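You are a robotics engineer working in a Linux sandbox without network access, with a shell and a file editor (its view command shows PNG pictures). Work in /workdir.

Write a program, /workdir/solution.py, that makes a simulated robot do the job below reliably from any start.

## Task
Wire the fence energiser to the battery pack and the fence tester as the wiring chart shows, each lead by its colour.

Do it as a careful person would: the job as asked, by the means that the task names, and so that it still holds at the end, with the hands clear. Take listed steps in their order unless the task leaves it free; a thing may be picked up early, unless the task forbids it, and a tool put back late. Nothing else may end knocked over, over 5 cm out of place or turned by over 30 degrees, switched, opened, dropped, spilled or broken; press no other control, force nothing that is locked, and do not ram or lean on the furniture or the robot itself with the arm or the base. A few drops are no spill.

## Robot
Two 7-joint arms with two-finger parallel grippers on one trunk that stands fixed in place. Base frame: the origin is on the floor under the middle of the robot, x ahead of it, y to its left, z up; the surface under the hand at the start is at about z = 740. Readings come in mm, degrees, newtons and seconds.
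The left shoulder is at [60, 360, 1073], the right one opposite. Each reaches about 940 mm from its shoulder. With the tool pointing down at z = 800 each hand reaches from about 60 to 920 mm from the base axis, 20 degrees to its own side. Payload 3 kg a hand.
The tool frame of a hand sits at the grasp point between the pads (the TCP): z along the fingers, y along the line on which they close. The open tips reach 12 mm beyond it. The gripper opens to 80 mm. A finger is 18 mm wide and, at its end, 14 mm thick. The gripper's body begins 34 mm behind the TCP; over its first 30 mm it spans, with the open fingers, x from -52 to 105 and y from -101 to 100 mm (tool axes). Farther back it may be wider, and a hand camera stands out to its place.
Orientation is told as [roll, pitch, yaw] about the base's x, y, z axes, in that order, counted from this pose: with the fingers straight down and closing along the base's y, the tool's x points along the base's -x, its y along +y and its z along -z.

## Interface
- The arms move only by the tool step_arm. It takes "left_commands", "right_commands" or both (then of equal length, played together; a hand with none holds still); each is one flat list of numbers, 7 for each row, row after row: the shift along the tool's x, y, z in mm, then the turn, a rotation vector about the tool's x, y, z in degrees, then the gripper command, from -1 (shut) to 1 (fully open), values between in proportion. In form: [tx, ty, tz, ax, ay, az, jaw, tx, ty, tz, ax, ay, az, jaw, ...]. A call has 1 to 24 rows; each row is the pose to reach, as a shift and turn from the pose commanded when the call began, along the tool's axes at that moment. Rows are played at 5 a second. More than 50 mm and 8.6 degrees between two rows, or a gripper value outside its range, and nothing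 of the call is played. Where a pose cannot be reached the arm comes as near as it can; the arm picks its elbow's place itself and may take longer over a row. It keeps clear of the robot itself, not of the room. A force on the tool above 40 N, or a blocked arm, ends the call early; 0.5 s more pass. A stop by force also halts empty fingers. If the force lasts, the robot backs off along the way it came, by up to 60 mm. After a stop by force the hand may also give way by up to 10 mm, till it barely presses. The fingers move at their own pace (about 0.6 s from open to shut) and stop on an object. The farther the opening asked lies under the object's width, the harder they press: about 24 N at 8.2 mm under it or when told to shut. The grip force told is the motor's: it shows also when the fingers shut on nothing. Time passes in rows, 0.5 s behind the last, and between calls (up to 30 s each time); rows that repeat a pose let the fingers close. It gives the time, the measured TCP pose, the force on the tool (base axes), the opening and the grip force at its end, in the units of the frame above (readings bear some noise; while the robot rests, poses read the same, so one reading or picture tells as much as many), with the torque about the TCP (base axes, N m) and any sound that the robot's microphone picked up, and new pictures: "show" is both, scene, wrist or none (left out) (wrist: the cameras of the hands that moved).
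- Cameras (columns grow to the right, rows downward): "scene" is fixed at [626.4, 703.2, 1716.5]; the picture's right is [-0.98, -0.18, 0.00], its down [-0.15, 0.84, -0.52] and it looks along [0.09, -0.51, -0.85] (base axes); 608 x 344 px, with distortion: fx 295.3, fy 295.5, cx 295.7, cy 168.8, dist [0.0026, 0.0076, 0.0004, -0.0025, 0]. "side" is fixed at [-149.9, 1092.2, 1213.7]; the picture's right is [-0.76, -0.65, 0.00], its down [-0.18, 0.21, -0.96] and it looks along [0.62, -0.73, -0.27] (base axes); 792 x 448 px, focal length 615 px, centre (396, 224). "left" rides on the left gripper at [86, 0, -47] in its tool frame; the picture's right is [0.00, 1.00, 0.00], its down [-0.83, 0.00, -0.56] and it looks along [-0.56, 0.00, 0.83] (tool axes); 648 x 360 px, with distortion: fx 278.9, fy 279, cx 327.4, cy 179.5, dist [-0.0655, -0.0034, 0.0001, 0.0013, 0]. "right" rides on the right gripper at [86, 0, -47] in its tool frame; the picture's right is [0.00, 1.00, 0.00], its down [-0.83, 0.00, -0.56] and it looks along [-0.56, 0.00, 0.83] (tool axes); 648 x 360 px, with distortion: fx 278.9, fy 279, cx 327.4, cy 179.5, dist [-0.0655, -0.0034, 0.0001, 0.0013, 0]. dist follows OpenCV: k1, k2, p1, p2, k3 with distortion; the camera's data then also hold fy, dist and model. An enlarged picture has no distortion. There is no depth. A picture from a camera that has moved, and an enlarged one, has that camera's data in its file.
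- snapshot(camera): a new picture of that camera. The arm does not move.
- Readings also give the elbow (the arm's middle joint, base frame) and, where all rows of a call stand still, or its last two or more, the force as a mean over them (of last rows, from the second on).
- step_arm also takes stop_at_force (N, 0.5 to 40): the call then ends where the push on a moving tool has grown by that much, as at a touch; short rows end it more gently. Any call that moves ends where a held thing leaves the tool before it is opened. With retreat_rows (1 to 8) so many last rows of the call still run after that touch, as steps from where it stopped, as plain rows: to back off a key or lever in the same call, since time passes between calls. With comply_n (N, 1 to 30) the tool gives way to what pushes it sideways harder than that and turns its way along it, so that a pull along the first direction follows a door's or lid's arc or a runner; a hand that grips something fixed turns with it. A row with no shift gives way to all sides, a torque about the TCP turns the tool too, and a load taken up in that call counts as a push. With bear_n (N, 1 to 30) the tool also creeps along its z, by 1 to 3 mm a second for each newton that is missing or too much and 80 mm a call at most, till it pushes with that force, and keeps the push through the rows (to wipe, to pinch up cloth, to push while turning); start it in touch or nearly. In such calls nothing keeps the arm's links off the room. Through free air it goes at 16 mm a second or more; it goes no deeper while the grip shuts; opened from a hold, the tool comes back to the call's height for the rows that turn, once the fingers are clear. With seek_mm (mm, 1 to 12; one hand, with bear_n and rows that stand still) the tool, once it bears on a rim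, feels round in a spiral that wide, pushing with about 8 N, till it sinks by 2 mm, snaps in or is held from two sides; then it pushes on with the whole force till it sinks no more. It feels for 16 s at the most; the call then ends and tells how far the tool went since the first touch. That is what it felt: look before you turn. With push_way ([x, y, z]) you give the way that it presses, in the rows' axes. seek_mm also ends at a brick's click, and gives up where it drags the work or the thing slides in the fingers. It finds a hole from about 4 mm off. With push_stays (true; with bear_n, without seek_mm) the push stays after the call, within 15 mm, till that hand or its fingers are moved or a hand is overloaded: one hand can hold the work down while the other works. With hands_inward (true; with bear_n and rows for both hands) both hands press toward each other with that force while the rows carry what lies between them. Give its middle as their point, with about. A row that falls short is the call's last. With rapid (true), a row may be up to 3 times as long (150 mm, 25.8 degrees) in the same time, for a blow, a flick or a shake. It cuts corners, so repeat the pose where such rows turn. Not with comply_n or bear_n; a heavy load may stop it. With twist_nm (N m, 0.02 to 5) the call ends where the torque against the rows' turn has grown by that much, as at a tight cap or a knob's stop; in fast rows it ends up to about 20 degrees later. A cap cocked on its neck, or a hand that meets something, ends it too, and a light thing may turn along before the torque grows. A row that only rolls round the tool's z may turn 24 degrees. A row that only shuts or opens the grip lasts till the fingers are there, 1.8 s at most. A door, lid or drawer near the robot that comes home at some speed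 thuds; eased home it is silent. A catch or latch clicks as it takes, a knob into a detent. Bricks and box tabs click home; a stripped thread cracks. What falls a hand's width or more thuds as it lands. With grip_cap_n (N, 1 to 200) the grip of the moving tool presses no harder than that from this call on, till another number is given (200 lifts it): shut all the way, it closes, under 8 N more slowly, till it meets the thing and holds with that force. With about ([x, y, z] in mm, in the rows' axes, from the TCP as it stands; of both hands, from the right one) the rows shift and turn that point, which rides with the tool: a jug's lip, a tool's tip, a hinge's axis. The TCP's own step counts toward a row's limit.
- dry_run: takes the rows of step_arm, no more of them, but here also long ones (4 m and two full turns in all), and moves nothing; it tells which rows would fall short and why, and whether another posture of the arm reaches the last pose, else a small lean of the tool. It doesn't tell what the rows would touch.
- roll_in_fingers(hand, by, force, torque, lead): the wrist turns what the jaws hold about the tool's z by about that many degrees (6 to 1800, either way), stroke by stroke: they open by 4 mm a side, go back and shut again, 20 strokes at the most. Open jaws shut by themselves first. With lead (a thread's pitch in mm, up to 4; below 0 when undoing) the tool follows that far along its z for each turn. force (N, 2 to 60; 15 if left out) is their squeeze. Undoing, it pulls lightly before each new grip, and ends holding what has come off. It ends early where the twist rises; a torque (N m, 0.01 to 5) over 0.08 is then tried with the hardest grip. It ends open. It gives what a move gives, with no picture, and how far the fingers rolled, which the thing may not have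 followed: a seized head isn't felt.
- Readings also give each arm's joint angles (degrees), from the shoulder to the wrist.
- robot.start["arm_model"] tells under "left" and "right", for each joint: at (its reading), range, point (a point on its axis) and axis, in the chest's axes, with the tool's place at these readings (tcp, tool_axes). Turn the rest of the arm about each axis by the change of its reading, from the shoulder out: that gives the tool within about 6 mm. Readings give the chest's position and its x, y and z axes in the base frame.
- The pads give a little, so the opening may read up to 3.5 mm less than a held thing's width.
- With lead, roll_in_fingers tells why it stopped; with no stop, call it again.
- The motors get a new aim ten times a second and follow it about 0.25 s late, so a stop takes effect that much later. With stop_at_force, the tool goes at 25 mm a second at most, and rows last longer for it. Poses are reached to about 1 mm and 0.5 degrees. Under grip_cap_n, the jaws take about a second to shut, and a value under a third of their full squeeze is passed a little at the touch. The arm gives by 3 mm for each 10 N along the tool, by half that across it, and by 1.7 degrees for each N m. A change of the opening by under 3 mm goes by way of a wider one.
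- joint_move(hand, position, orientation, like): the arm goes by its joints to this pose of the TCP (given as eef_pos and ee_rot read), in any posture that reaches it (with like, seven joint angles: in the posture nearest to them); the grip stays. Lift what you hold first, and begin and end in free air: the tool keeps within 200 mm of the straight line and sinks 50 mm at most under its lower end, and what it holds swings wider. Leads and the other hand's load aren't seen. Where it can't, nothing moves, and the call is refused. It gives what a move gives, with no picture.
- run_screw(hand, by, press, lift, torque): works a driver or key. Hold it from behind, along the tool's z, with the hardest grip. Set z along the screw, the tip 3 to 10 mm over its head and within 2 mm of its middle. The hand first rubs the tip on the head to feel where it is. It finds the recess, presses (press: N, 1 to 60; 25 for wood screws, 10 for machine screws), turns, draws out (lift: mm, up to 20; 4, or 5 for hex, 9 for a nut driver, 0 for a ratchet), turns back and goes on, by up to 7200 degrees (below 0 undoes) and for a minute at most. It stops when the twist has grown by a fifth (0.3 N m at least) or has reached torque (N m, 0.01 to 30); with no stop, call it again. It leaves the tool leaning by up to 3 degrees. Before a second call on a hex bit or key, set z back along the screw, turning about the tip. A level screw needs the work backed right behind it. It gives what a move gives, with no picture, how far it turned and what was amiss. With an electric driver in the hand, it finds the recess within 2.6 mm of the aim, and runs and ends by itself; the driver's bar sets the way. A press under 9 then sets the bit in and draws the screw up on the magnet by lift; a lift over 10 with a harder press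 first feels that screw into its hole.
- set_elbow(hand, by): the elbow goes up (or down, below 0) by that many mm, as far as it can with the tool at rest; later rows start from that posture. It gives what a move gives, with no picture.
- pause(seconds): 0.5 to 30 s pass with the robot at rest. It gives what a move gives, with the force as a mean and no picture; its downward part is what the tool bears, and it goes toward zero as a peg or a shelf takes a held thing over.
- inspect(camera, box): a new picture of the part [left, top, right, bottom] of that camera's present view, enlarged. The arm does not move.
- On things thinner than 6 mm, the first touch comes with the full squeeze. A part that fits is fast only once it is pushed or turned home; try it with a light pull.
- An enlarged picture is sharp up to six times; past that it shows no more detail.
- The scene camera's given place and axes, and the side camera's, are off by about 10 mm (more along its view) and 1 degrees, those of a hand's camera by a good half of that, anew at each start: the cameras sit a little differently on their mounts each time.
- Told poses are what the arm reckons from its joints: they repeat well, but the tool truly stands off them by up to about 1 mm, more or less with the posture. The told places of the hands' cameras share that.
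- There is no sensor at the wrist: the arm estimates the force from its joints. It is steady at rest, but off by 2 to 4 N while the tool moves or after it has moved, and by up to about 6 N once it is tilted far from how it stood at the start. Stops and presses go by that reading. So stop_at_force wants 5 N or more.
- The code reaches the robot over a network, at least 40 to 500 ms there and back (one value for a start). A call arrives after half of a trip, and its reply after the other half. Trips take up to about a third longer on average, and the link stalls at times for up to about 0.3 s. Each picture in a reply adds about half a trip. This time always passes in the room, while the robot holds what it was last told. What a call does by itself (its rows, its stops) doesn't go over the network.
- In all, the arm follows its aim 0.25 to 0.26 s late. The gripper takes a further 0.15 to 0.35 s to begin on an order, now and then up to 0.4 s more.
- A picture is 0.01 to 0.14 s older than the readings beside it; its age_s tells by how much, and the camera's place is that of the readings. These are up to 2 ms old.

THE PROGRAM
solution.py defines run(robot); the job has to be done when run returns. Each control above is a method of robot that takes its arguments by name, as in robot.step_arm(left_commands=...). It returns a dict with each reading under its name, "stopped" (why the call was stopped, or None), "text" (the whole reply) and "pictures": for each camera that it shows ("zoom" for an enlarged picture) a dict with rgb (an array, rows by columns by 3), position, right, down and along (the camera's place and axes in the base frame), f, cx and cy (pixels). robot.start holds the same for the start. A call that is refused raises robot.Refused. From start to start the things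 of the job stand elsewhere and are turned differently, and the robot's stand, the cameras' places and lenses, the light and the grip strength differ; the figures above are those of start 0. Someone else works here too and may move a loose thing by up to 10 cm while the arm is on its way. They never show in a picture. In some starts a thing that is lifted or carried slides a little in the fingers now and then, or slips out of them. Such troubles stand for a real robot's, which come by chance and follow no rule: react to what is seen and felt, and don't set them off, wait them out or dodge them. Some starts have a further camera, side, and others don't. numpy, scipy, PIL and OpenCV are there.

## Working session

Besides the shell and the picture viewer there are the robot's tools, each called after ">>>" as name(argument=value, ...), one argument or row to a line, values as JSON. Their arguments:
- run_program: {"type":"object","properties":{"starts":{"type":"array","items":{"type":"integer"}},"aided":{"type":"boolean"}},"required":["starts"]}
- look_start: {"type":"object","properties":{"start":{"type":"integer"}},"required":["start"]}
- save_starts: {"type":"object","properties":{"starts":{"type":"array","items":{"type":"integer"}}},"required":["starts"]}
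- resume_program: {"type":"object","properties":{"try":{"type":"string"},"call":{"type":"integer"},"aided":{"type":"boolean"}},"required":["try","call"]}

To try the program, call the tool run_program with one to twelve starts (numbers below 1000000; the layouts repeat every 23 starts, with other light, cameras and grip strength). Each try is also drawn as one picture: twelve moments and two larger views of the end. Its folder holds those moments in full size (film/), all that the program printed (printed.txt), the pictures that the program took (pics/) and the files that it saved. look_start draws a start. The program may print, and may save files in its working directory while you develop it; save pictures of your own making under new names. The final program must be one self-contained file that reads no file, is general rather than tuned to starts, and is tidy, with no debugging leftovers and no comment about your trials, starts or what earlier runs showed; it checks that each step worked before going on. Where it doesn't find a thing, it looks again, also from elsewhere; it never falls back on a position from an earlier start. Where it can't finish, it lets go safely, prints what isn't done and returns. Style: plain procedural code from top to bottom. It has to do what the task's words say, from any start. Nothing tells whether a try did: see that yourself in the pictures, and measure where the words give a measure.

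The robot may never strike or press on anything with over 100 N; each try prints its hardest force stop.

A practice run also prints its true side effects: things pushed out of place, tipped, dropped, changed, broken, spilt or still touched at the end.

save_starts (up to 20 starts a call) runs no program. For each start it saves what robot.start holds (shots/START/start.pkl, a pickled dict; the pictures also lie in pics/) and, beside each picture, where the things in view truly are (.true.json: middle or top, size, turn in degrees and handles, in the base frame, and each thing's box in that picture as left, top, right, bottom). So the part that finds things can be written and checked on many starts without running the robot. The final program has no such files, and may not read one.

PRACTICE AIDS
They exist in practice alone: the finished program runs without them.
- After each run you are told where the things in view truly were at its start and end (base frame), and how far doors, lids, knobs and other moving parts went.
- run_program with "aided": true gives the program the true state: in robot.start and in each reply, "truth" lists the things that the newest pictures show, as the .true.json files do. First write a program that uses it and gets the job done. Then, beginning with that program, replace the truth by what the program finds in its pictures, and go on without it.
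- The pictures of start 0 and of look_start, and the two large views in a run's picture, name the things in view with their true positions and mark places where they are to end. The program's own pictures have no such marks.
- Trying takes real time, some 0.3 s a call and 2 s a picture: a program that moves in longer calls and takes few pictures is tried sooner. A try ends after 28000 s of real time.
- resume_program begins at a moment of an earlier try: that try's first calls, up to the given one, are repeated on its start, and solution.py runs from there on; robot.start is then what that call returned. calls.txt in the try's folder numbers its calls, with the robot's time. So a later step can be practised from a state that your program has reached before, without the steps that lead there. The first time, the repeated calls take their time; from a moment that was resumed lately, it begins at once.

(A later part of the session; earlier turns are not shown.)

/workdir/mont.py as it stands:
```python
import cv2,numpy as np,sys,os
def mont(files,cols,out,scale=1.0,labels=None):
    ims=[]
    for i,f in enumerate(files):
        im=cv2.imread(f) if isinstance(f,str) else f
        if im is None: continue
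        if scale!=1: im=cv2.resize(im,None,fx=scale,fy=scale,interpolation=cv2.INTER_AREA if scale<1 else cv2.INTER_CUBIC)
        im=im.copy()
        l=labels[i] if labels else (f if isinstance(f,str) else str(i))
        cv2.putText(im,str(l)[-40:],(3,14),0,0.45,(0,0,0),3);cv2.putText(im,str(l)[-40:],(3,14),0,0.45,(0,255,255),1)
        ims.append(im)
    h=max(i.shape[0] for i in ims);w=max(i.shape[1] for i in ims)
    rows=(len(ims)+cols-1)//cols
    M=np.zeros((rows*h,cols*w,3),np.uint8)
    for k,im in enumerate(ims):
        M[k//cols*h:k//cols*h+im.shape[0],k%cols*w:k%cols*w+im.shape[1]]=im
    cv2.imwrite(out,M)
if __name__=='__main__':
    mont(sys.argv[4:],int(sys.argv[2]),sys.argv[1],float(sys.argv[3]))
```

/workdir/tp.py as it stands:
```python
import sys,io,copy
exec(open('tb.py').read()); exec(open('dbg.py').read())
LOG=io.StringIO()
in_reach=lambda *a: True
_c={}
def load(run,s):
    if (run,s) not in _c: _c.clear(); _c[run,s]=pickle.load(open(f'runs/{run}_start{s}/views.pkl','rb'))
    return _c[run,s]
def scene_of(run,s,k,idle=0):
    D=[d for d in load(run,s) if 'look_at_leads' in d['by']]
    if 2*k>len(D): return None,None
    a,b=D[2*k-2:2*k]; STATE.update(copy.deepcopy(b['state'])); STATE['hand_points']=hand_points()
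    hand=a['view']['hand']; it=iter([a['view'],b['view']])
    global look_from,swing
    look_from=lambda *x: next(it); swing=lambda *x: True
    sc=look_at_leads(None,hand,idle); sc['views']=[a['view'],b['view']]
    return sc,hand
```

```bash
cd /workdir && cat solution.py | sed -n 620,1200p
```

```text
def map_corner(hand):
    return look_pose(hand, "near")[:2] - [170, MAP_SHAPE[1] / 2]


def look_from(robot, hand, kind, shift=(0, 0)):
    travel(robot, hand, look_pose(hand, kind, shift))
    return picture(robot, hand)


def refind_unit(view, name):
    """Updates a unit's place; tells whether the view showed it. A poorer match will do where it last stood."""
    last = STATE["units"][name]
    for turn in (0, -36, 36):
        unit = find_unit(view, name, last["middle"], last["yaw"] + turn)
        unmoved = np.linalg.norm(unit["middle"] - last["middle"]) < 6 and abs(unit["yaw"] - last["yaw"]) < 3
        if unit["score"] > (0.7 if unmoved else 1.0) * UNIT_SCORE:
            STATE["units"][name] = unit
            return True
    return False


def look_at_sockets(robot, hand):
    """A view of this hand's sockets, in which both of their units were found again; None if they were not."""
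    for shift in LOOK_SHIFTS:
        view = look_from(robot, hand, "sockets", shift)
        if all([refind_unit(view, name) for name in ("energiser", HANDS[hand]["unit"])]):
            return view
    return None


def look_at_leads(robot, hand, idle):
    """A map of this hand's side of the table and its obstacles, from a new place after each fruitless look."""
    shift = LOOK_SHIFTS[idle]
    views = [look_from(robot, hand, "near", shift)]
    swing(robot, hand, look_pose(hand, "near", shift))
    views.append(look_from(robot, hand, "far", shift))
    scene = level_map(views, map_corner(hand), MAP_SHAPE, PLUG_Z - 1)
    scene.update(idle=idle, side=side_edge(scene, HANDS[hand]["out"]))
    mark_obstacles(scene, MARGINS[idle])
    return scene


def get_bearings(robot):
    """Finds the row of units and the table's edge, and calibrates both cameras; tells whether all that worked."""
    views = [make_view(robot.start["pictures"][hand], hand, robot.start) for hand in HANDS]
    for shift in ([80, 0, 60], [-160, 0, 0]):
        if find_bench(views) is None:
            for hand in HANDS:
                move(robot, hand, [shifted(STATE["aim"][hand], shift)])
            views = [picture(robot, hand) for hand in HANDS]
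    STATE["bench"] = find_bench(views)
    if STATE["bench"] is None:
        return False
    for name, left in (("battery", 180), ("energiser", 0), ("tester", -180)):
        STATE["units"][name] = {"middle": STATE["bench"] + [0, left, 0], "yaw": 0.0}
    for hand in HANDS:
        swing(robot, hand, look_pose(hand, "turned"))
        views = [look_from(robot, hand, "turned")]
        for shift in LOOK_SHIFTS:
            views += [look_from(robot, hand, kind, shift) for kind in ("far", "sockets", "near")]
            if calibrate(hand, views, map_corner(hand)):
                break
        else:
            return False
        for name in ("energiser", HANDS[hand]["unit"]):
            refind_unit(views[-2], name)
        STATE["edge"] = table_edge(views[-1], map_corner(hand))
    middles = np.array([unit["middle"] for unit in STATE["units"].values()])
    STATE["bench"] = np.array([middles[:, 0].max(), middles[:, 1].mean(), TABLE_Z])
    return True


# ---------------------------------------------------------------- choosing the next step

def wrapped(angle):
    return (angle + 180) % 360 - 180


def heading_of(vector):
    return math.degrees(math.atan2(vector[1], vector[0]))


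def other_lead(hand, colour):
    return next(name for name in HANDS[hand]["leads"] if name != colour)


def empty_sockets(colour):
    return [socket for socket in WIRING[colour] if socket not in STATE["plugged"]]


def filled_mouths(colour):
    return [socket_pose(socket)[0] for socket in WIRING[colour] if socket in STATE["plugged"]]


def fingers_fit(scene, hand, colour, point, yaw, half_width, thickness=1):
    """Whether nothing of this thickness, other than the piece to be gripped, lies where the fingers come down."""
    own, other = (strip(scene, scene["leads"][name], point, yaw, (-10, 11), (-28, 28))
                  for name in (colour, other_lead(hand, colour)))
    own[:, 28 - half_width:29 + half_width] = 0
    return cv2.morphologyEx(np.uint8(np.maximum(own, other) > 0.6), cv2.MORPH_OPEN, disc(thickness)).sum() < 20


def misses_at(grip):
    return sum(np.linalg.norm(grip[:2] - missed[:2]) < 12 for missed in STATE["missed"])


def grip_pose(plug, skew, tilt):
    position = plug["middle"] * [1, 1, 0] - GRIP_BACK * ahead(plug["yaw"]) + (PLUG_Z + GRIP_RISE) * UP
    return pose_at(position, plug["yaw"] + skew, tilt)


def way_to_lane(grip):
    """The poses that take a gripped plug up, back to where the hand has room to turn, and round to face the units."""
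    lifted = at_height(grip, CARRY_Z)
    room = LANE_GAP + min(0.7 * abs(grip[3]), 50)
    drawn = shifted(lifted, [min(front_line() - room - grip[0], 0), 0, 0])
    return [lifted, drawn, pose_at(drawn[:3], 0, LANE_TILT)]


def plug_grips(scene, hand, plug):
    """The poses in which the hand fits round a plug and can carry it off; skewed fingers turn the plug as they shut."""
    out = HANDS[hand]["out"]
    for skew, tilt in itertools.product(GRIP_SKEWS, GRIP_TILTS):
        grip = grip_pose(plug, out * skew, tilt)
        if -30 < out * grip[3] < 115 and grip[0] > STATE["edge"] - 5 and hand_clear(scene, [grip, *way_to_lane(grip)]):
            yield grip


def would_wedge(hand, colour, plug):
    """Whether carrying this plug from beside the units would trail its lead's other end against a plug already in."""
    outer, inner = HANDS[hand]["leads"]
    beside = plug["middle"][0] > STATE["units"][HANDS[hand]["unit"]]["middle"][0] + 30
    return beside and colour == inner and not filled_mouths(inner) and not empty_sockets(outer)


def plan_pick(robot, scene, hand, colour, plug):
    """A pose in which to take a plug as it lies, or None. An awkward one is taken only when little else is left."""
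    free = fingers_fit(scene, hand, colour, grip_pose(plug, 0, 0)[:3], plug["yaw"], 10)
    if scene["idle"] > 1 or (free and not would_wedge(hand, colour, plug)):
        for grip in plug_grips(scene, hand, plug):
            if misses_at(grip) < 2 and in_reach(robot, hand, route(hand, grip) + way_to_lane(grip)):
                return grip
    return None


def pinch_poses(scene, hand, point, tangent, lift, skews):
    """The poses in which the hand fits round a lead at a point, its fingertips this far above the table."""
    out = HANDS[hand]["out"]
    yaw = out * ((out * tangent + 35) % 180 - 35)
    for skew, tilt in itertools.product(skews, PINCH_TILTS):
        height = TABLE_Z + lift + 12 * math.cos(math.radians(tilt)) + 9 * abs(math.sin(math.radians(tilt)))
        grip = pose_at(point * [1, 1, 0] + height * UP, yaw + skew, tilt)
        if hand_clear(scene, [grip, at_height(grip, CARRY_Z)]):
            yield grip


def drags(pinched, points, axle):
    """Paths along which to move a pinched piece of lead, each with where its points then lie and how far it has turned.

    The piece is stiff, so it follows the hand as a trailer does, with its axle at the given point.
    """
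    first_bar = (axle - pinched) * [1, 1, 0]
    for x, left in itertools.product(STATE["edge"] + np.arange(-70, 200, 18), range(-180, 181, 20)):
        back = min(max(x, front_line() - 115) - pinched[0], 0)
        path = np.array([[0, 0, 0], [back, 0, 0], [x - pinched[0], left, 0]])
        rear, pushed = first_bar, 0
        for place in way_points(path[0], path[1:], 20):
            bar = rear - place
            slack = np.linalg.norm(first_bar) - np.linalg.norm(bar)
            rear, pushed = rear + bar * slack / np.linalg.norm(bar), pushed + max(slack, 0)
        turn = wrapped(heading_of(bar) - heading_of(first_bar))
        if pushed < 50:
            yield path, pinched + path[-1] + (points - pinched) @ [ahead(turn), ahead(turn + 90), UP], turn


def cable_allows(colour, start, end, spare):
    """Whether the hand can go from one place to another with this much cable between it and a plugged-in end."""
    for mouth in filled_mouths(colour):
        reach = max(0.85 * spare, np.linalg.norm(start - mouth))
        if end[0] < STATE["edge"] - 10 or np.linalg.norm(end - mouth) > reach:
            return False
    return True


def stays_on_table(colour, plug, moved, shift):
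    """Whether a plug stays well on the table; on a wholly loose lead, even if it does not swing round as reckoned."""
    unswung = plug["middle"][0] + shift[0]
    return moved["middle"][0] > STATE["edge"] + 70 and (bool(filled_mouths(colour)) or unswung > STATE["edge"] + 60)


def crosses_wiring(pinched, path):
    """Whether fingers that follow this path just above the table would sweep a cable that hangs from a socket."""
    places = pinched + np.array(way_points(path[0], path[1:], 15))
    for mouth, yaw in map(socket_pose, STATE["plugged"]):
        if np.any(((mouth - places) @ ahead(yaw) < 160) & (np.abs((mouth - places) @ ahead(yaw + 90)) < 25)):
            return True
    return False


def place_cost(scene, hand, staying, plug):
    """How poor a place this is to pick a plug up from."""
    out, unit = HANDS[hand]["out"], STATE["units"][HANDS[hand]["unit"]]
    around = strip(scene, staying, plug["middle"], plug["yaw"], (-50, 40), (-45, 45)) > 0.6
    clutter = min(40, around.sum()) + min(80, around[25:-25, 13:-13].sum())
    off_lane = abs(plug["middle"][0] - (unit["middle"][0] - 55))
    before_sockets = max(0, 75 - out * (plug["middle"] - unit["middle"])[1])
    return clutter + off_lane + 0.3 * before_sockets + max(-out * plug["yaw"], 0.4 * out * plug["yaw"])


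def pinches(scene, hand, colour, plug, cable):
    """The places to pinch a plug or its cable, as (cm from the plug, point, grips, whether the fingers fit)."""
    for step in [0, *range(1, min(len(cable) - 1, 26), 2)]:
        if step == 0:
            point, tangent, lift, skews = plug["middle"], plug["yaw"], 4.0, PINCH_SKEWS + (45, -45)
            fits = fingers_fit(scene, hand, colour, point, tangent, 9, 9)
        else:
            point, tangent, lift, skews = cable[step], heading_of(cable[step + 1] - cable[step - 1]), 0.3, PINCH_SKEWS
            fits = fingers_fit(scene, hand, colour, point, tangent, 7)
        if point[0] > STATE["edge"] + 5 and not misses_at(point):
            yield step, point, list(pinch_poses(scene, hand, point, tangent, lift, skews)), fits


def shifts(scene, hand, colour, plug):
    """The ways to move a plug by pinching its lead, as (cost, grips, path, the plug as it would lie)."""
    cable = trace_cable(scene, colour, plug)
    line = np.vstack([plug["middle"] + np.outer([25, 12, 0, -13], ahead(plug["yaw"])), cable])
    other = scene["leads"][other_lead(hand, colour)]
    near_other = cv2.dilate(other, disc(25)) > 0.6
    best_step = 8 if filled_mouths(colour) else CABLE_LENGTH // 20
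    for step, pinched, grips, fits in pinches(scene, hand, colour, plug, cable):
        moving = line if step > 12 and not filled_mouths(colour) else line[:max(step + 8, 18)]
        own = cv2.polylines(scene["leads"][colour].copy(), [cells_of(scene, moving)], False, 0, 20)
        near_own, staying = cv2.dilate(own, disc(25)) > 0.6, np.maximum(own, other)
        awkward = (40 + 3 * step if step <= 3 else 5 * abs(step - best_step)) + (0 if fits else 300)
        for path, points, turn in drags(pinched, moving, moving[-1] if step <= 3 else plug["middle"]):
            moved = {"middle": points[2], "yaw": wrapped(plug["yaw"] + turn)}
            distance = np.linalg.norm(moved["middle"] - plug["middle"])
            slack = cable_allows(colour, pinched, pinched + path[-1], CABLE_LENGTH - 10 * step)
            if grips and slack and distance > 20 and stays_on_table(colour, plug, moved, path[-1]):
                looped, crossing = look_up(scene, near_own, points[:13]).any(), crosses_wiring(pinched, path)
                tangle = 150 * looped + 50 * crossing + 3 * look_up(scene, near_other, points).sum()
                over_gap = 2 * max(0, np.max(HANDS[hand]["out"] * points[:, 1]) + 35 - scene["side"])
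                cost = place_cost(scene, hand, staying, moved) + 0.2 * distance + awkward + tangle + over_gap
                yield cost, grips, path + (HIGH_LIFT if crossing else LOW_LIFT) * UP, moved


def plan_shift(robot, scene, hand, colour, plug):
    """The poses that pinch a lead and move it, so that its plug comes to lie where it can be picked up; or None."""
    refused = set()
    for cost, grips, path, moved in sorted(shifts(scene, hand, colour, plug), key=lambda shift: shift[0]):
        if cost > SHIFT_COSTS[scene["idle"]] or len(refused) > 40:
            break
        if not any(hand_clear(scene, [grip_pose(moved, np.clip(-moved["yaw"], -12, 12), tilt)]) for tilt in GRIP_TILTS):
            continue
        for grip in grips:
            poses = [grip] + [shifted(grip, place) for place in path]
            if tuple(grip) not in refused and hand_clear(scene, poses[::-1]):
                if in_reach(robot, hand, route(hand, grip) + poses[1:]):
                    return poses
                refused.add(tuple(grip))
    return None


def burial(scene, hand, colour, plug):
    """How far a plug's cable takes on the other lead's colour where they cross; the lower cable does so more.

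    Of each hand's two leads, one is bright in red light and the other dark.
    """
    other = scene["leads"][other_lead(hand, colour)]
    cable = np.vstack([plug["middle"] + 12 * ahead(plug["yaw"]), trace_cable(scene, colour, plug)])
    points = np.linspace(cable[:-1], cable[1:], 10, endpoint=False, axis=1).reshape(-1, 3)
    crossed = look_up(scene, (cv2.dilate(other, disc(9)) > 0.4) & scene["on_table"], points)
    for side in (-90, 90):
        beside = points + [6 * ahead(heading_of(link) + side) for link in np.gradient(points, axis=0)]
        crossed &= maximum_filter1d(look_up(scene, other, beside), 31) > 0.4
    own_colour = np.sign(LEAD_TINTS[colour][0]) * look_up(scene, scene["red_light"], points)
    return np.max((np.median(own_colour) - own_colour) * crossed)


def outwardness(scene, hand, colour, plug):
    """Low for a lead's inner plug: the one next to the units, or the one that would be but for a loop in the cable."""
    headings = [heading_of(link) for link in np.diff(trace_cable(scene, colour, plug)[:26], axis=0)]
    return HANDS[hand]["out"] * (plug["middle"][1] + 0.5 * wrapped(np.diff(headings)).sum())


def loose_plugs(scene, hand, least_score):
    """The loose plugs as (colour, plug) in the order to take them.

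    A lead that is half done comes first, then the one last handled, then one that lies on top, then the nearer one.
    """
    leads = []
    for colour in HANDS[hand]["leads"]:
        mouths = filled_mouths(colour)
        plugs = [plug for plug in find_plugs(scene, colour, least_score)
                 if all(np.linalg.norm(plug["middle"] - mouth) > 75 for mouth in mouths)]
        plugs = sorted(plugs[:len(empty_sockets(colour))], key=lambda plug: outwardness(scene, hand, colour, plug))
        if plugs:
            middle = np.vstack([trace_cable(scene, colour, plug) for plug in plugs]).mean(0)
            buried = max(burial(scene, hand, colour, plug) for plug in plugs)
            rank = (not mouths, colour != STATE["last_lead"], buried, middle @ [0.5, HANDS[hand]["out"], 0])
            leads.append((rank, colour, plugs))
    return [(colour, plug) for _, colour, plugs in sorted(leads, key=lambda lead: lead[0]) for plug in plugs]


# ---------------------------------------------------------------- handling the leads

def let_go(robot, hand):
    """Opens the fingers a little and lifts them off whatever they held."""
    set_jaw(robot, hand, np.clip(STATE["reading"][hand + "_width"] + 6, JAW_AJAR, JAW_WIDE))
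    pose = STATE["aim"][hand]
    move(robot, hand, [shifted(pose, 45 * UP - 0.3 * max(pose[4], 0) * ahead(pose[3]))], STEADY)
    STATE["aim"][hand] = measured_pose(hand)


def hover_over(robot, hand, grip):
    """Brings the open fingers just above a grip and maps what lies below; None if something was in the way."""
    above = travel(robot, hand, at_height(grip, TABLE_Z + 150), JAW_AJAR + 12)
    if not (above and move(robot, hand, [shifted(grip, 45 * UP)], stop_at_force=12)):
        return None
    return level_map([picture(robot, hand)], grip[:2] - 100, (200, 200), PLUG_Z)


def holds(hand, widths):
    return widths[0] < STATE["reading"][hand + "_width"] < widths[1]


def close_on(robot, hand, grip, opening, widths, shut=0):
    """Lowers the fingers to a grip and shuts them; tells whether they hold something of the expected width."""
    descent = [shifted(grip, height * UP) for height in (25, 3, 2, 1.4, 0.9, 0.4, 0)]
    move(robot, hand, descent, jaw=opening, stop_at_force=8)
    held_up = measured_pose(hand)[2] - grip[2]
    if held_up > 2:
        return False
    if held_up > 0.55:  # the fingertips bear on the table and would scrape it
        move(robot, hand, [shifted(grip, (held_up + 0.3) * UP)])
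    set_jaw(robot, hand, shut)
    return holds(hand, widths)


def shift_lead(robot, hand, colour, poses):
    """Pinches a lead at the first pose, moves it through the others and lets go; tells whether that worked."""
    grip = poses[0]
    scene = hover_over(robot, hand, grip)
    if scene is None:
        return False
    section = strip(scene, scene["leads"][colour], grip[:3], grip[3], (-3, 3), (-11, 11)).mean(0)
    if section.sum() < 2:
        return False
    grip = shifted(grip, np.average(np.arange(-11, 12), weights=section) * ahead(grip[3] + 90))
    breadth = strip(scene, scene["leads"][colour], grip[:3], grip[3], (-9, 9), (-15, 15)).max(0).sum()
    held = close_on(robot, hand, grip, max(breadth + 13, JAW_AJAR), LEAD_WIDTHS, JAW_PINCH)
    moved = held and move(robot, hand, poses[1:], SLOW, stop_at_force=7)
    if held:
        move(robot, hand, [at_height(STATE["aim"][hand], grip[2] + 5)], stop_at_force=8)
    let_go(robot, hand)
    return moved


def pick(robot, hand, colour, plug, grip):
    """Takes a plug by its barrel, after a close look at it; gives the pose of the grip, or None."""
    scene = hover_over(robot, hand, grip)
    if scene is None:
        return None
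    skew = grip[3] - plug["yaw"]
    for seen in find_plugs(scene, colour, PLUG_SCORE - 0.1):
        better = grip_pose(seen, skew, grip[4])
        if np.abs(better - grip).max() < 10:
            if close_on(robot, hand, better, JAW_AJAR + 0.4 * abs(skew), BARREL_WIDTHS):
                return better
            let_go(robot, hand)
            break
    return None


def lay_down(robot, hand, grip):
    """Takes the held plug back the way it came and lowers it to the table."""
    way = way_to_lane(grip)[::-1]
    free = shifted(STATE["aim"][hand], [-10, 0, 0])
    in_lane = shifted(way[0], [0, free[1] - way[0][1], 0])
    move(robot, hand, [free, at_height(free, CARRY_Z), in_lane, *way], STEADY)
    move(robot, hand, [at_height(STATE["aim"][hand], grip[2] + 2)], stop_at_force=8)


def plug_in_fingers(view, hand):
    """How far ahead of the TCP the held plug's bright pin begins, and how far to the left; None if it is not seen."""
    pose = measured_pose(hand)
    offsets = np.moveaxis(np.mgrid[10:56:0.5, -12:12.1:0.5], 0, -1)
    image, _ = sample(view, pose[:3] - 2 * UP + offsets @ [ahead(pose[3]), ahead(pose[3] + 90)])
    along, across = np.mgrid[-4:20:0.5, -5:5.1:0.5]
    pin = cv2.GaussianBlur(np.float32((along >= 0) & (along < 15) & (np.abs(across) < 1.8)), (0, 0), 1.0)
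    score = cv2.matchTemplate(np.log(image.min(2) + 8), pin, cv2.TM_CCOEFF_NORMED)
    if score.max() < PIN_SCORE:
        return None
    return offsets[np.unravel_index(score.argmax(), score.shape)] - [along.min(), across.min()]


def before_socket(socket, gap, tilt):
    """The pose that holds a plug in line with a socket, this far short of home."""
    mouth, yaw = socket_pose(socket)
    return pose_at(mouth - (HOME_GAP + gap) * ahead(yaw) + GRIP_RISE * UP, yaw, tilt)


def short_of(hand, home):
    return (home - STATE["aim"][hand])[:3] @ ahead(home[3])


def find_hole(robot, hand, home):
    """Feels gently for a socket's hole with the pin, at the aim and then round it; tells whether the pin went in."""
    way = ahead(home[3])
    if not move(robot, hand, [shifted(home, 12 * UP - 29 * way), shifted(home, -20 * way)], STEADY, stop_at_force=10):
        return False
    probes = sorted(itertools.product(range(-3, 4), repeat=2), key=lambda probe: math.hypot(1.1 * probe[0], probe[1]))
    for left, up in PROBE_PITCH * np.array(probes[:PROBE_COUNT]):
        aim = shifted(home, left * ahead(home[3] + 90) + up * UP)
        move(robot, hand, [shifted(aim, -gap * way) for gap in np.linspace(18, 8, 12)], stop_at_force=6)
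        if not holds(hand, BARREL_WIDTHS):
            break
        if short_of(hand, home) < PIN_IN:
            return True
        move(robot, hand, [shifted(aim, -20 * way)])
    return False


def press(robot, hand, yaw, force, rows):
    """Bears along a heading, giving way sideways; tells whether a plug was heard to snap in."""
    pose = STATE["aim"][hand]
    way = (tool_axes(pose).T @ ahead(yaw)).tolist()
    STATE["reading"] = robot.step_arm(**rows_for(hand, [pose] * rows), push_way=way, bear_n=force, comply_n=5)
    STATE["aim"][hand] = measured_pose(hand)
    return "snap" in str(STATE["reading"].get("heard"))


def push_home(robot, hand, home):
    """Presses a plug in, harder each time that it stalls, and seats it once it snaps; tells whether it did snap."""
    force = 15
    for _ in range(8):
        before = short_of(hand, home)
        if press(robot, hand, home[3], force, 8):
            press(robot, hand, home[3], 15, 4)
            return True
        if before - short_of(hand, home) < 3:
            force += 5
        if force > 25 or STATE["reading"]["stopped"]:
            break
    return False


def plug_in(robot, hand, socket, grip):
    """Carries the held plug to a socket, looks at both, and pushes it in; tells whether it went in."""
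    lookout = at_height(before_socket(socket, LANE_GAP - HOME_GAP, LANE_TILT), CARRY_Z)
    lookout[0] = min(lookout[0], front_line() - LANE_GAP)
    if not move(robot, hand, [*way_to_lane(grip), lookout], STEADY):
        return False
    move(robot, hand, [pose_at(lookout[:3], lookout[3], LANE_TILT + 21)], STEADY)
    view = picture(robot, hand)
    held = plug_in_fingers(view, hand)
    if held is None or not refind_unit(view, socket[0]):
        return False
    reach, left = held
    home = before_socket(socket, reach - HOME_GAP, grip[4])
    home = shifted(home, -left * ahead(home[3] + 90))
    if not find_hole(robot, hand, home):
        return False
    if not push_home(robot, hand, home):
        STATE["silent"].add(socket)
    return True


def connect(robot, hand, colour, plug, grip):
    """Takes a plug to its lead's next empty socket, or lays it down again if it will not go in; tells which."""
    grip = pick(robot, hand, colour, plug, grip)
    if grip is None:
        return False
    socket = empty_sockets(colour)[0]
    if plug_in(robot, hand, socket, grip):
        STATE["plugged"].add(socket)
    elif holds(hand, LEAD_WIDTHS):
        lay_down(robot, hand, grip)
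    let_go(robot, hand)
    return socket in STATE["plugged"]


def cable_leaves(view, colour, socket):
    """Whether a lead's cable comes straight out of a socket."""
    mouth, yaw = socket_pose(socket)
    scene = level_map([view], mouth[:2] - [130, 60], (130, 120), SOCKET_Z)
    return strip(scene, scene["leads"][colour], mouth, yaw, (-66, -46), (-8, 8)).max(1).mean() > 0.5


def proud_plugs(view, hand):
    """Notes which plugs are home and strikes off those that are gone; gives grips on those that need another push.

    A plug needs one if it stands out, or if it went in without a snap.
    """
    grips = []
    for colour in HANDS[hand]["leads"]:
        for socket in STATE["plugged"].intersection(WIRING[colour]):
            gap = seating_gap(view, socket)
            STATE["seated"].discard(socket)
            if gap < SEATED_GAP and socket not in STATE["silent"]:
                STATE["seated"].add(socket)
            elif gap < SEATED_GAP or cable_leaves(view, colour, socket):
                grips.append(before_socket(socket, min(gap, 9) + 1, 38))
            else:
                STATE["plugged"].remove(socket)
            STATE["silent"].discard(socket)
    return grips


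def check_sockets(robot, hand):
    """Looks at this hand's sockets and pushes home each plug that needs it; tells whether they could be seen."""
    for pushes_left in (2, 1, 0):
        view = look_at_sockets(robot, hand)
        grips = proud_plugs(view, hand) if view else []
        if not (grips and pushes_left):
            break
        for grip in grips:
            above = move(robot, hand, [shifted(grip, 60 * UP)], STEADY, JAW_AJAR + 4)
            if above and close_on(robot, hand, grip, JAW_AJAR + 4, BARREL_WIDTHS):
                push_home(robot, hand, grip)
            let_go(robot, hand)
    return view is not None


def take_step(robot, scene, hand):
    """Connects one plug, or moves one to where it can be picked up; tells whether there was anything to try.

    After looks that led to nothing, it accepts poorer matches of a plug and no longer keeps to a half-done lead.
    """
    half_done = [colour for colour in HANDS[hand]["leads"] if len(empty_sockets(colour)) == 1]
    for colour, plug in loose_plugs(scene, hand, PLUG_SCORE - 0.035 * scene["idle"]):
        if half_done and colour not in half_done and scene["idle"] < 2:
            break
        grip = plan_pick(robot, scene, hand, colour, plug)
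        poses = plan_shift(robot, scene, hand, colour, plug) if grip is None else [grip]
        if poses is None:
            continue
        STATE["last_lead"] = colour
        if grip is None:
            shift_lead(robot, hand, colour, poses)
        if grip is None or not connect(robot, hand, colour, plug, grip):
            STATE["missed"].append(poses[0])
        return True
    return False


def wire_side(robot, hand):
    """Works step by step, with a new look before each, until this hand's leads are in or nothing more can be done."""
    idle, looks, STATE["missed"] = 0, 0, []
    while check_sockets(robot, hand) and any(map(empty_sockets, HANDS[hand]["leads"])):
        if idle == len(LOOK_SHIFTS) or looks == MOST_LOOKS:
            break
        scene = look_at_leads(robot, hand, idle)
        idle = 0 if take_step(robot, scene, hand) else idle + 1
        looks += 1
    travel(robot, hand, look_pose(hand, "rest"))


def run(robot):
    STATE.update(reading=robot.start, units={}, hand_points=hand_points())
    STATE.update(plugged=set(), seated=set(), silent=set(), last_lead=None)
    STATE.update(mount={hand: np.zeros(6) for hand in HANDS}, jaw={hand: JAW_WIDE for hand in HANDS})
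    STATE.update(aim={hand: measured_pose(hand) for hand in HANDS})
    try:
        if get_bearings(robot):
            for hand in [*HANDS] * 2:
                wire_side(robot, hand)
        else:
            print("The units could not be located.")
    except robot.Refused as refusal:
        print(f"The robot refused a move: {refusal}")
        for hand in HANDS:
            let_go(robot, hand)
    for colour, sockets in WIRING.items():
        for name, label in sorted(set(sockets) - STATE["seated"]):
            print(f"Not done: the {colour} lead is not home in the {name}'s {label} socket.")
```

View /workdir/runs/025_start589/film.png

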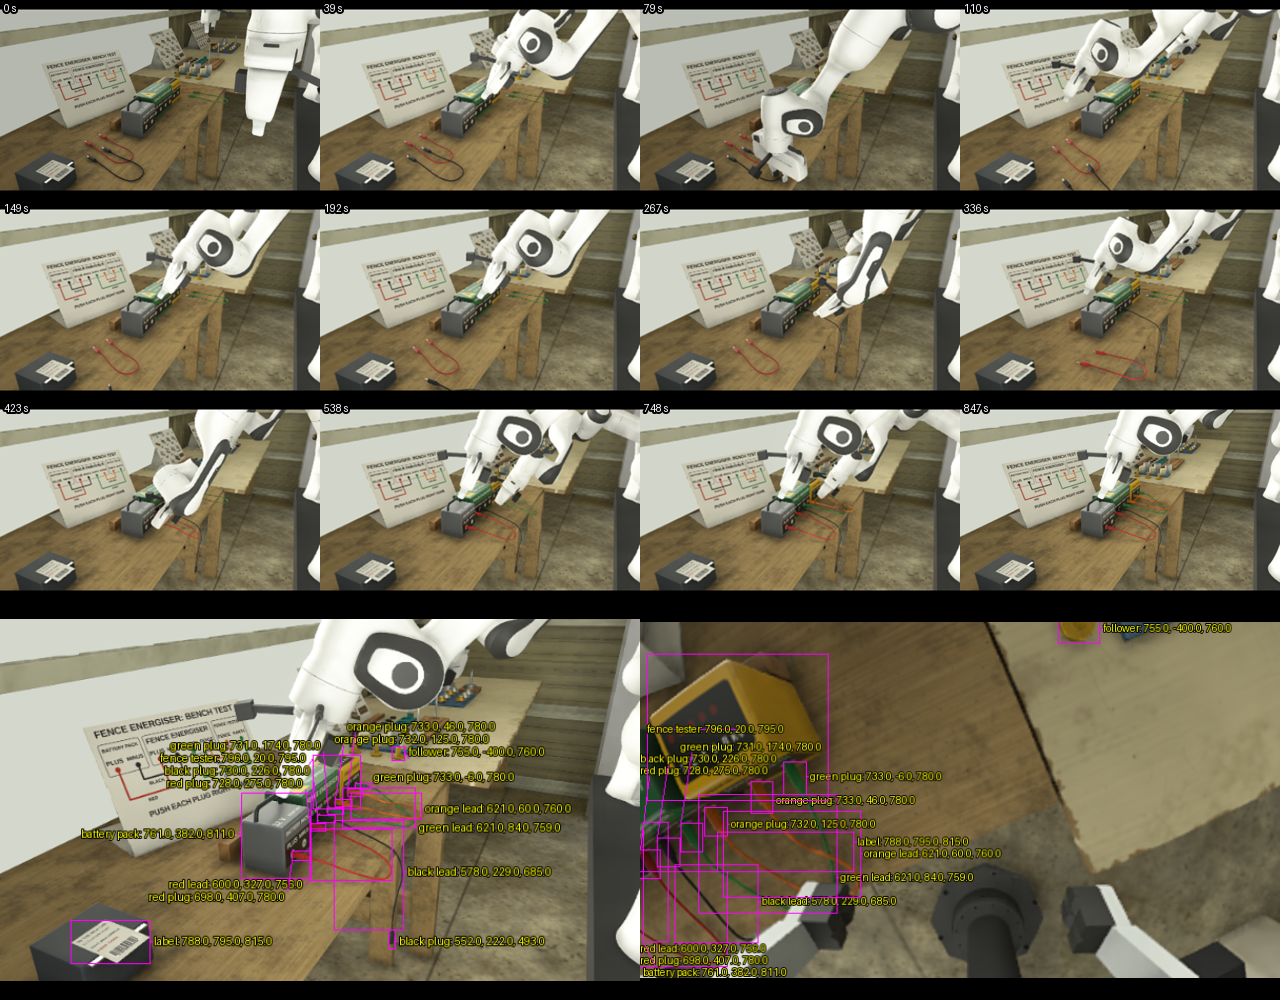

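```bash
cd /workdir && ls runs/025_start589/pics | grep png | head -70 | tr '\n' ' '; echo; sed -n 1,140p runs/025_start589/calls.txt | cut -c1-110; cat seq.py
```

```text
000_left.png 000_right.png 000_scene.png 000_side.png 004_left.png 006_left.png 009_left.png 011_left.png 015_right.png 017_right.png 020_right.png 023_right.png 026_left.png 029_left.png 033_left.png 038_left.png 049_left.png 052_left.png 055_left.png 066_left.png 076_left.png 078_left.png 082_left.png 089_left.png 100_left.png 103_left.png 106_left.png 111_left.png 118_left.png 129_left.png 131_left.png 134_left.png 137_left.png 139_left.png 142_left.png 144_left.png 147_left.png 150_left.png 155_left.png 164_left.png 166_left.png 170_left.png 172_left.png 174_left.png 178_left.png 180_left.png 182_left.png 185_left.png 190_left.png 195_left.png 205_left.png 207_left.png 211_left.png 215_left.png 222_left.png 231_left.png 234_left.png 237_left.png 239_left.png 241_left.png 244_left.png 246_left.png 249_left.png 252_left.png 254_left.png 256_left.png 259_left.png 261_left.png 265_right.png 267_right.png 
1 15.8 s joint_move
2 17.3 s step_arm
3 17.4 s snapshot
4 20.7 s step_arm
5 20.8 s snapshot
6 23.5 s step_arm
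7 23.6 s snapshot
8 26.7 s step_arm
9 26.8 s snapshot
10 34.4 s joint_move
11 35.8 s step_arm
12 36.0 s snapshot
13 39.3 s step_arm
14 39.4 s snapshot
15 42.2 s step_arm
16 42.3 s snapshot
17 44.8 s step_arm
18 45.0 s snapshot
19 52.8 s step_arm
20 52.9 s snapshot
21 59.5 s step_arm
22 59.6 s snapshot
23 62.4 s joint_move
24 64.7 s step_arm
25 64.8 s snapshot
26 67.3 s dry_run
27 71.0 s step_arm
28 75.6 s step_arm
29 75.7 s snapshot
30 79.3 s step_arm
31 80.9 s step_arm
32 88.6 s step_arm
33 89.9 s step_arm
34 91.5 s step_arm
35 93.0 s step_arm
36 97.5 s step_arm
37 97.6 s snapshot
38 104.1 s step_arm
39 104.3 s snapshot
40 105.5 s joint_move
41 107.7 s step_arm
42 107.8 s snapshot
43 109.1 s dry_run
44 109.2 s dry_run
45 109.3 s dry_run
46 109.5 s dry_run
47 109.6 s dry_run
48 109.7 s dry_run
49 112.7 s step_arm
50 117.3 s step_arm
51 117.4 s snapshot
52 121.0 s step_arm
53 122.6 s step_arm
54 131.5 s step_arm
55 132.8 s step_arm
56 134.5 s step_arm
57 135.9 s step_arm
58 139.5 s step_arm
59 139.6 s snapshot
60 145.7 s step_arm
61 145.8 s snapshot
62 149.2 s joint_move
63 151.4 s step_arm
64 151.8 s snapshot
65 152.7 s dry_run
66 152.8 s dry_run
67 153.5 s dry_run
68 158.3 s step_arm
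69 162.9 s step_arm
70 163.0 s snapshot
71 166.6 s step_arm
72 168.2 s step_arm
73 174.8 s step_arm
74 176.0 s step_arm
75 177.6 s step_arm
76 179.1 s step_arm
77 184.7 s step_arm
78 185.8 s step_arm
79 185.9 s snapshot
80 191.9 s step_arm
81 192.1 s snapshot
82 193.2 s joint_move
83 195.5 s step_arm
84 195.6 s snapshot
85 196.4 s dry_run
86 199.0 s step_arm
87 203.4 s step_arm
88 203.5 s snapshot
89 207.2 s step_arm
90 208.8 s step_arm
91 214.4 s step_arm
92 216.1 s step_arm
93 217.7 s step_arm
94 217.8 s snapshot
95 222.8 s step_arm
96 226.0 s step_arm
97 228.3 s step_arm
98 230.5 s step_arm
99 231.9 s step_arm
100 234.0 s step_arm
101 235.5 s step_arm
102 240.6 s step_arm
103 240.7 s snapshot
104 246.6 s step_arm
105 246.7 s snapshot
106 248.0 s joint_move
107 250.3 s step_arm
108 250.4 s snapshot
109 253.9 s step_arm
110 254.0 s snapshot
111 259.5 s step_arm
112 259.6 s snapshot
113 261.1 s joint_move
114 263.4 s step_arm
115 263.5 s snapshot
116 267.2 s step_arm
117 267.3 s snapshot
118 274.1 s step_arm
119 274.3 s snapshot
120 275.6 s joint_move
121 277.8 s step_arm
122 277.9 s snapshot
123 280.0 s dry_run
124 283.9 s step_arm
125 288.4 s step_arm
126 288.6 s snapshot
127 292.2 s step_arm
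128 293.8 s step_arm
129 301.8 s step_arm
130 303.0 s step_arm
131 304.7 s step_arm
132 306.1 s step_arm
133 310.5 s step_arm
134 310.7 s snapshot
135 316.5 s step_arm
136 316.6 s snapshot
137 319.5 s joint_move
138 321.7 s step_arm
139 321.9 s snapshot
140 325.8 s step_arm
import sys,cv2
from mont import mont
d=sys.argv[1]; ks=sys.argv[2:]
import glob
ims=[cv2.imread(glob.glob(f'runs/{d}/pics/{int(k):03d}_*.png')[0]) for k in ks]
mont(ims,4,'v/a.png',0.75,ks)
```

```bash
cd /workdir && python seq.py 025_start589 29 33 38 52 55 66 78 82 89 103 106 111 118 129 131 134 && ls -t runs | head -12; cat fp.py; cat t25.py
```

```text
025_start589
025_start568
025_start582
025_start559
025_start564
025_start566
025_start575
025_start552
025_start612
025_start554
024_start520
024_start543
exec(open('tp.py').read())
import json,glob
CAM=np.array([[0,1,0],[-0.829,0,-0.559],[-0.559,0,0.829]]).T
def pic_view(d,k,width=80):
    f=glob.glob(f'runs/{d}/pics/{k:03d}_*.png')[0]; hand='left' if 'left' in f else 'right'
    j=json.load(open(f[:-3]+'json')); j['rgb']=cv2.imread(f)[...,::-1]
    A=np.column_stack([j['right'],j['down'],j['along']])@CAM.T
    R=Rotation.from_matrix(A)
    reading={hand+'_eef_pos':np.array(j['position'])-A@[86,0,-47],hand+'_ee_rot':Rotation.from_matrix(R.as_matrix()@TOOL_DOWN).as_euler('xyz',degrees=True),hand+'_width':width}
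    return make_view(j,hand,reading)
def setup(d,cal,bench=(745,100)):
    STATE.update(hand_points=hand_points(),plugged=set(),seated=set(),silent=set(),last_lead=None,missed=[])
    STATE['bench']=np.array([*bench,TABLE_Z])
    for name,left in (("battery",180),("energiser",0),("tester",-180)): STATE['units'][name]={'middle':STATE['bench']+[0,left,0],'yaw':0.0}
    V=[pic_view(d,k) for k in cal]; hand=V[0]['hand']
    print('cal',calibrate(hand,V,map_corner(hand)),STATE['mount'][hand])
    STATE['edge']=table_edge(V[-1],map_corner(hand)); STATE['aim']={h:look_pose(h,'far') for h in HANDS}; STATE['jaw']={h:80 for h in HANDS}
    return hand
def scene_pics(d,ks,idle=0):
    global look_from,swing
    V=[pic_view(d,k) for k in ks]; hand=V[0]['hand']
    for n in ('energiser',HANDS[hand]['unit']): refind_unit(V[0],n)
    it=iter(V[1:]); look_from=lambda *x: next(it); swing=lambda *x: True
    sc=look_at_leads(None,hand,idle); sc['views']=V[1:]
    return sc
LEFT={s for c in ('red','black') for s in WIRING[c]}
exec(open('fp.py').read())
d='023_start483'; hand=setup(d,(16,18,21,24))
STATE['plugged']=LEFT|set(WIRING['orange'])|{('energiser','EARTH')}
for idle in (0,2):
    sc=scene_pics(d,(404,406,409),idle)
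    P=loose_plugs(sc,hand,0.6); print(P, STATE['units']['tester'],STATE['edge'])
    c,p=P[0]
    print('grips',list(plug_grips(sc,hand,p)))
    for st,pt,g,f in pinches(sc,hand,c,p,trace_cable(sc,c,p)): print(st,pt.round(),[(round(x[3]),x[4]) for x in g],f)
    S=sorted(shifts(sc,hand,c,p),key=lambda s:s[0])
    for s in S[:6]: print(round(s[0]),s[1][0].round(),s[2][-1].round(),s[3]['middle'].round(),round(s[3]['yaw']))
```

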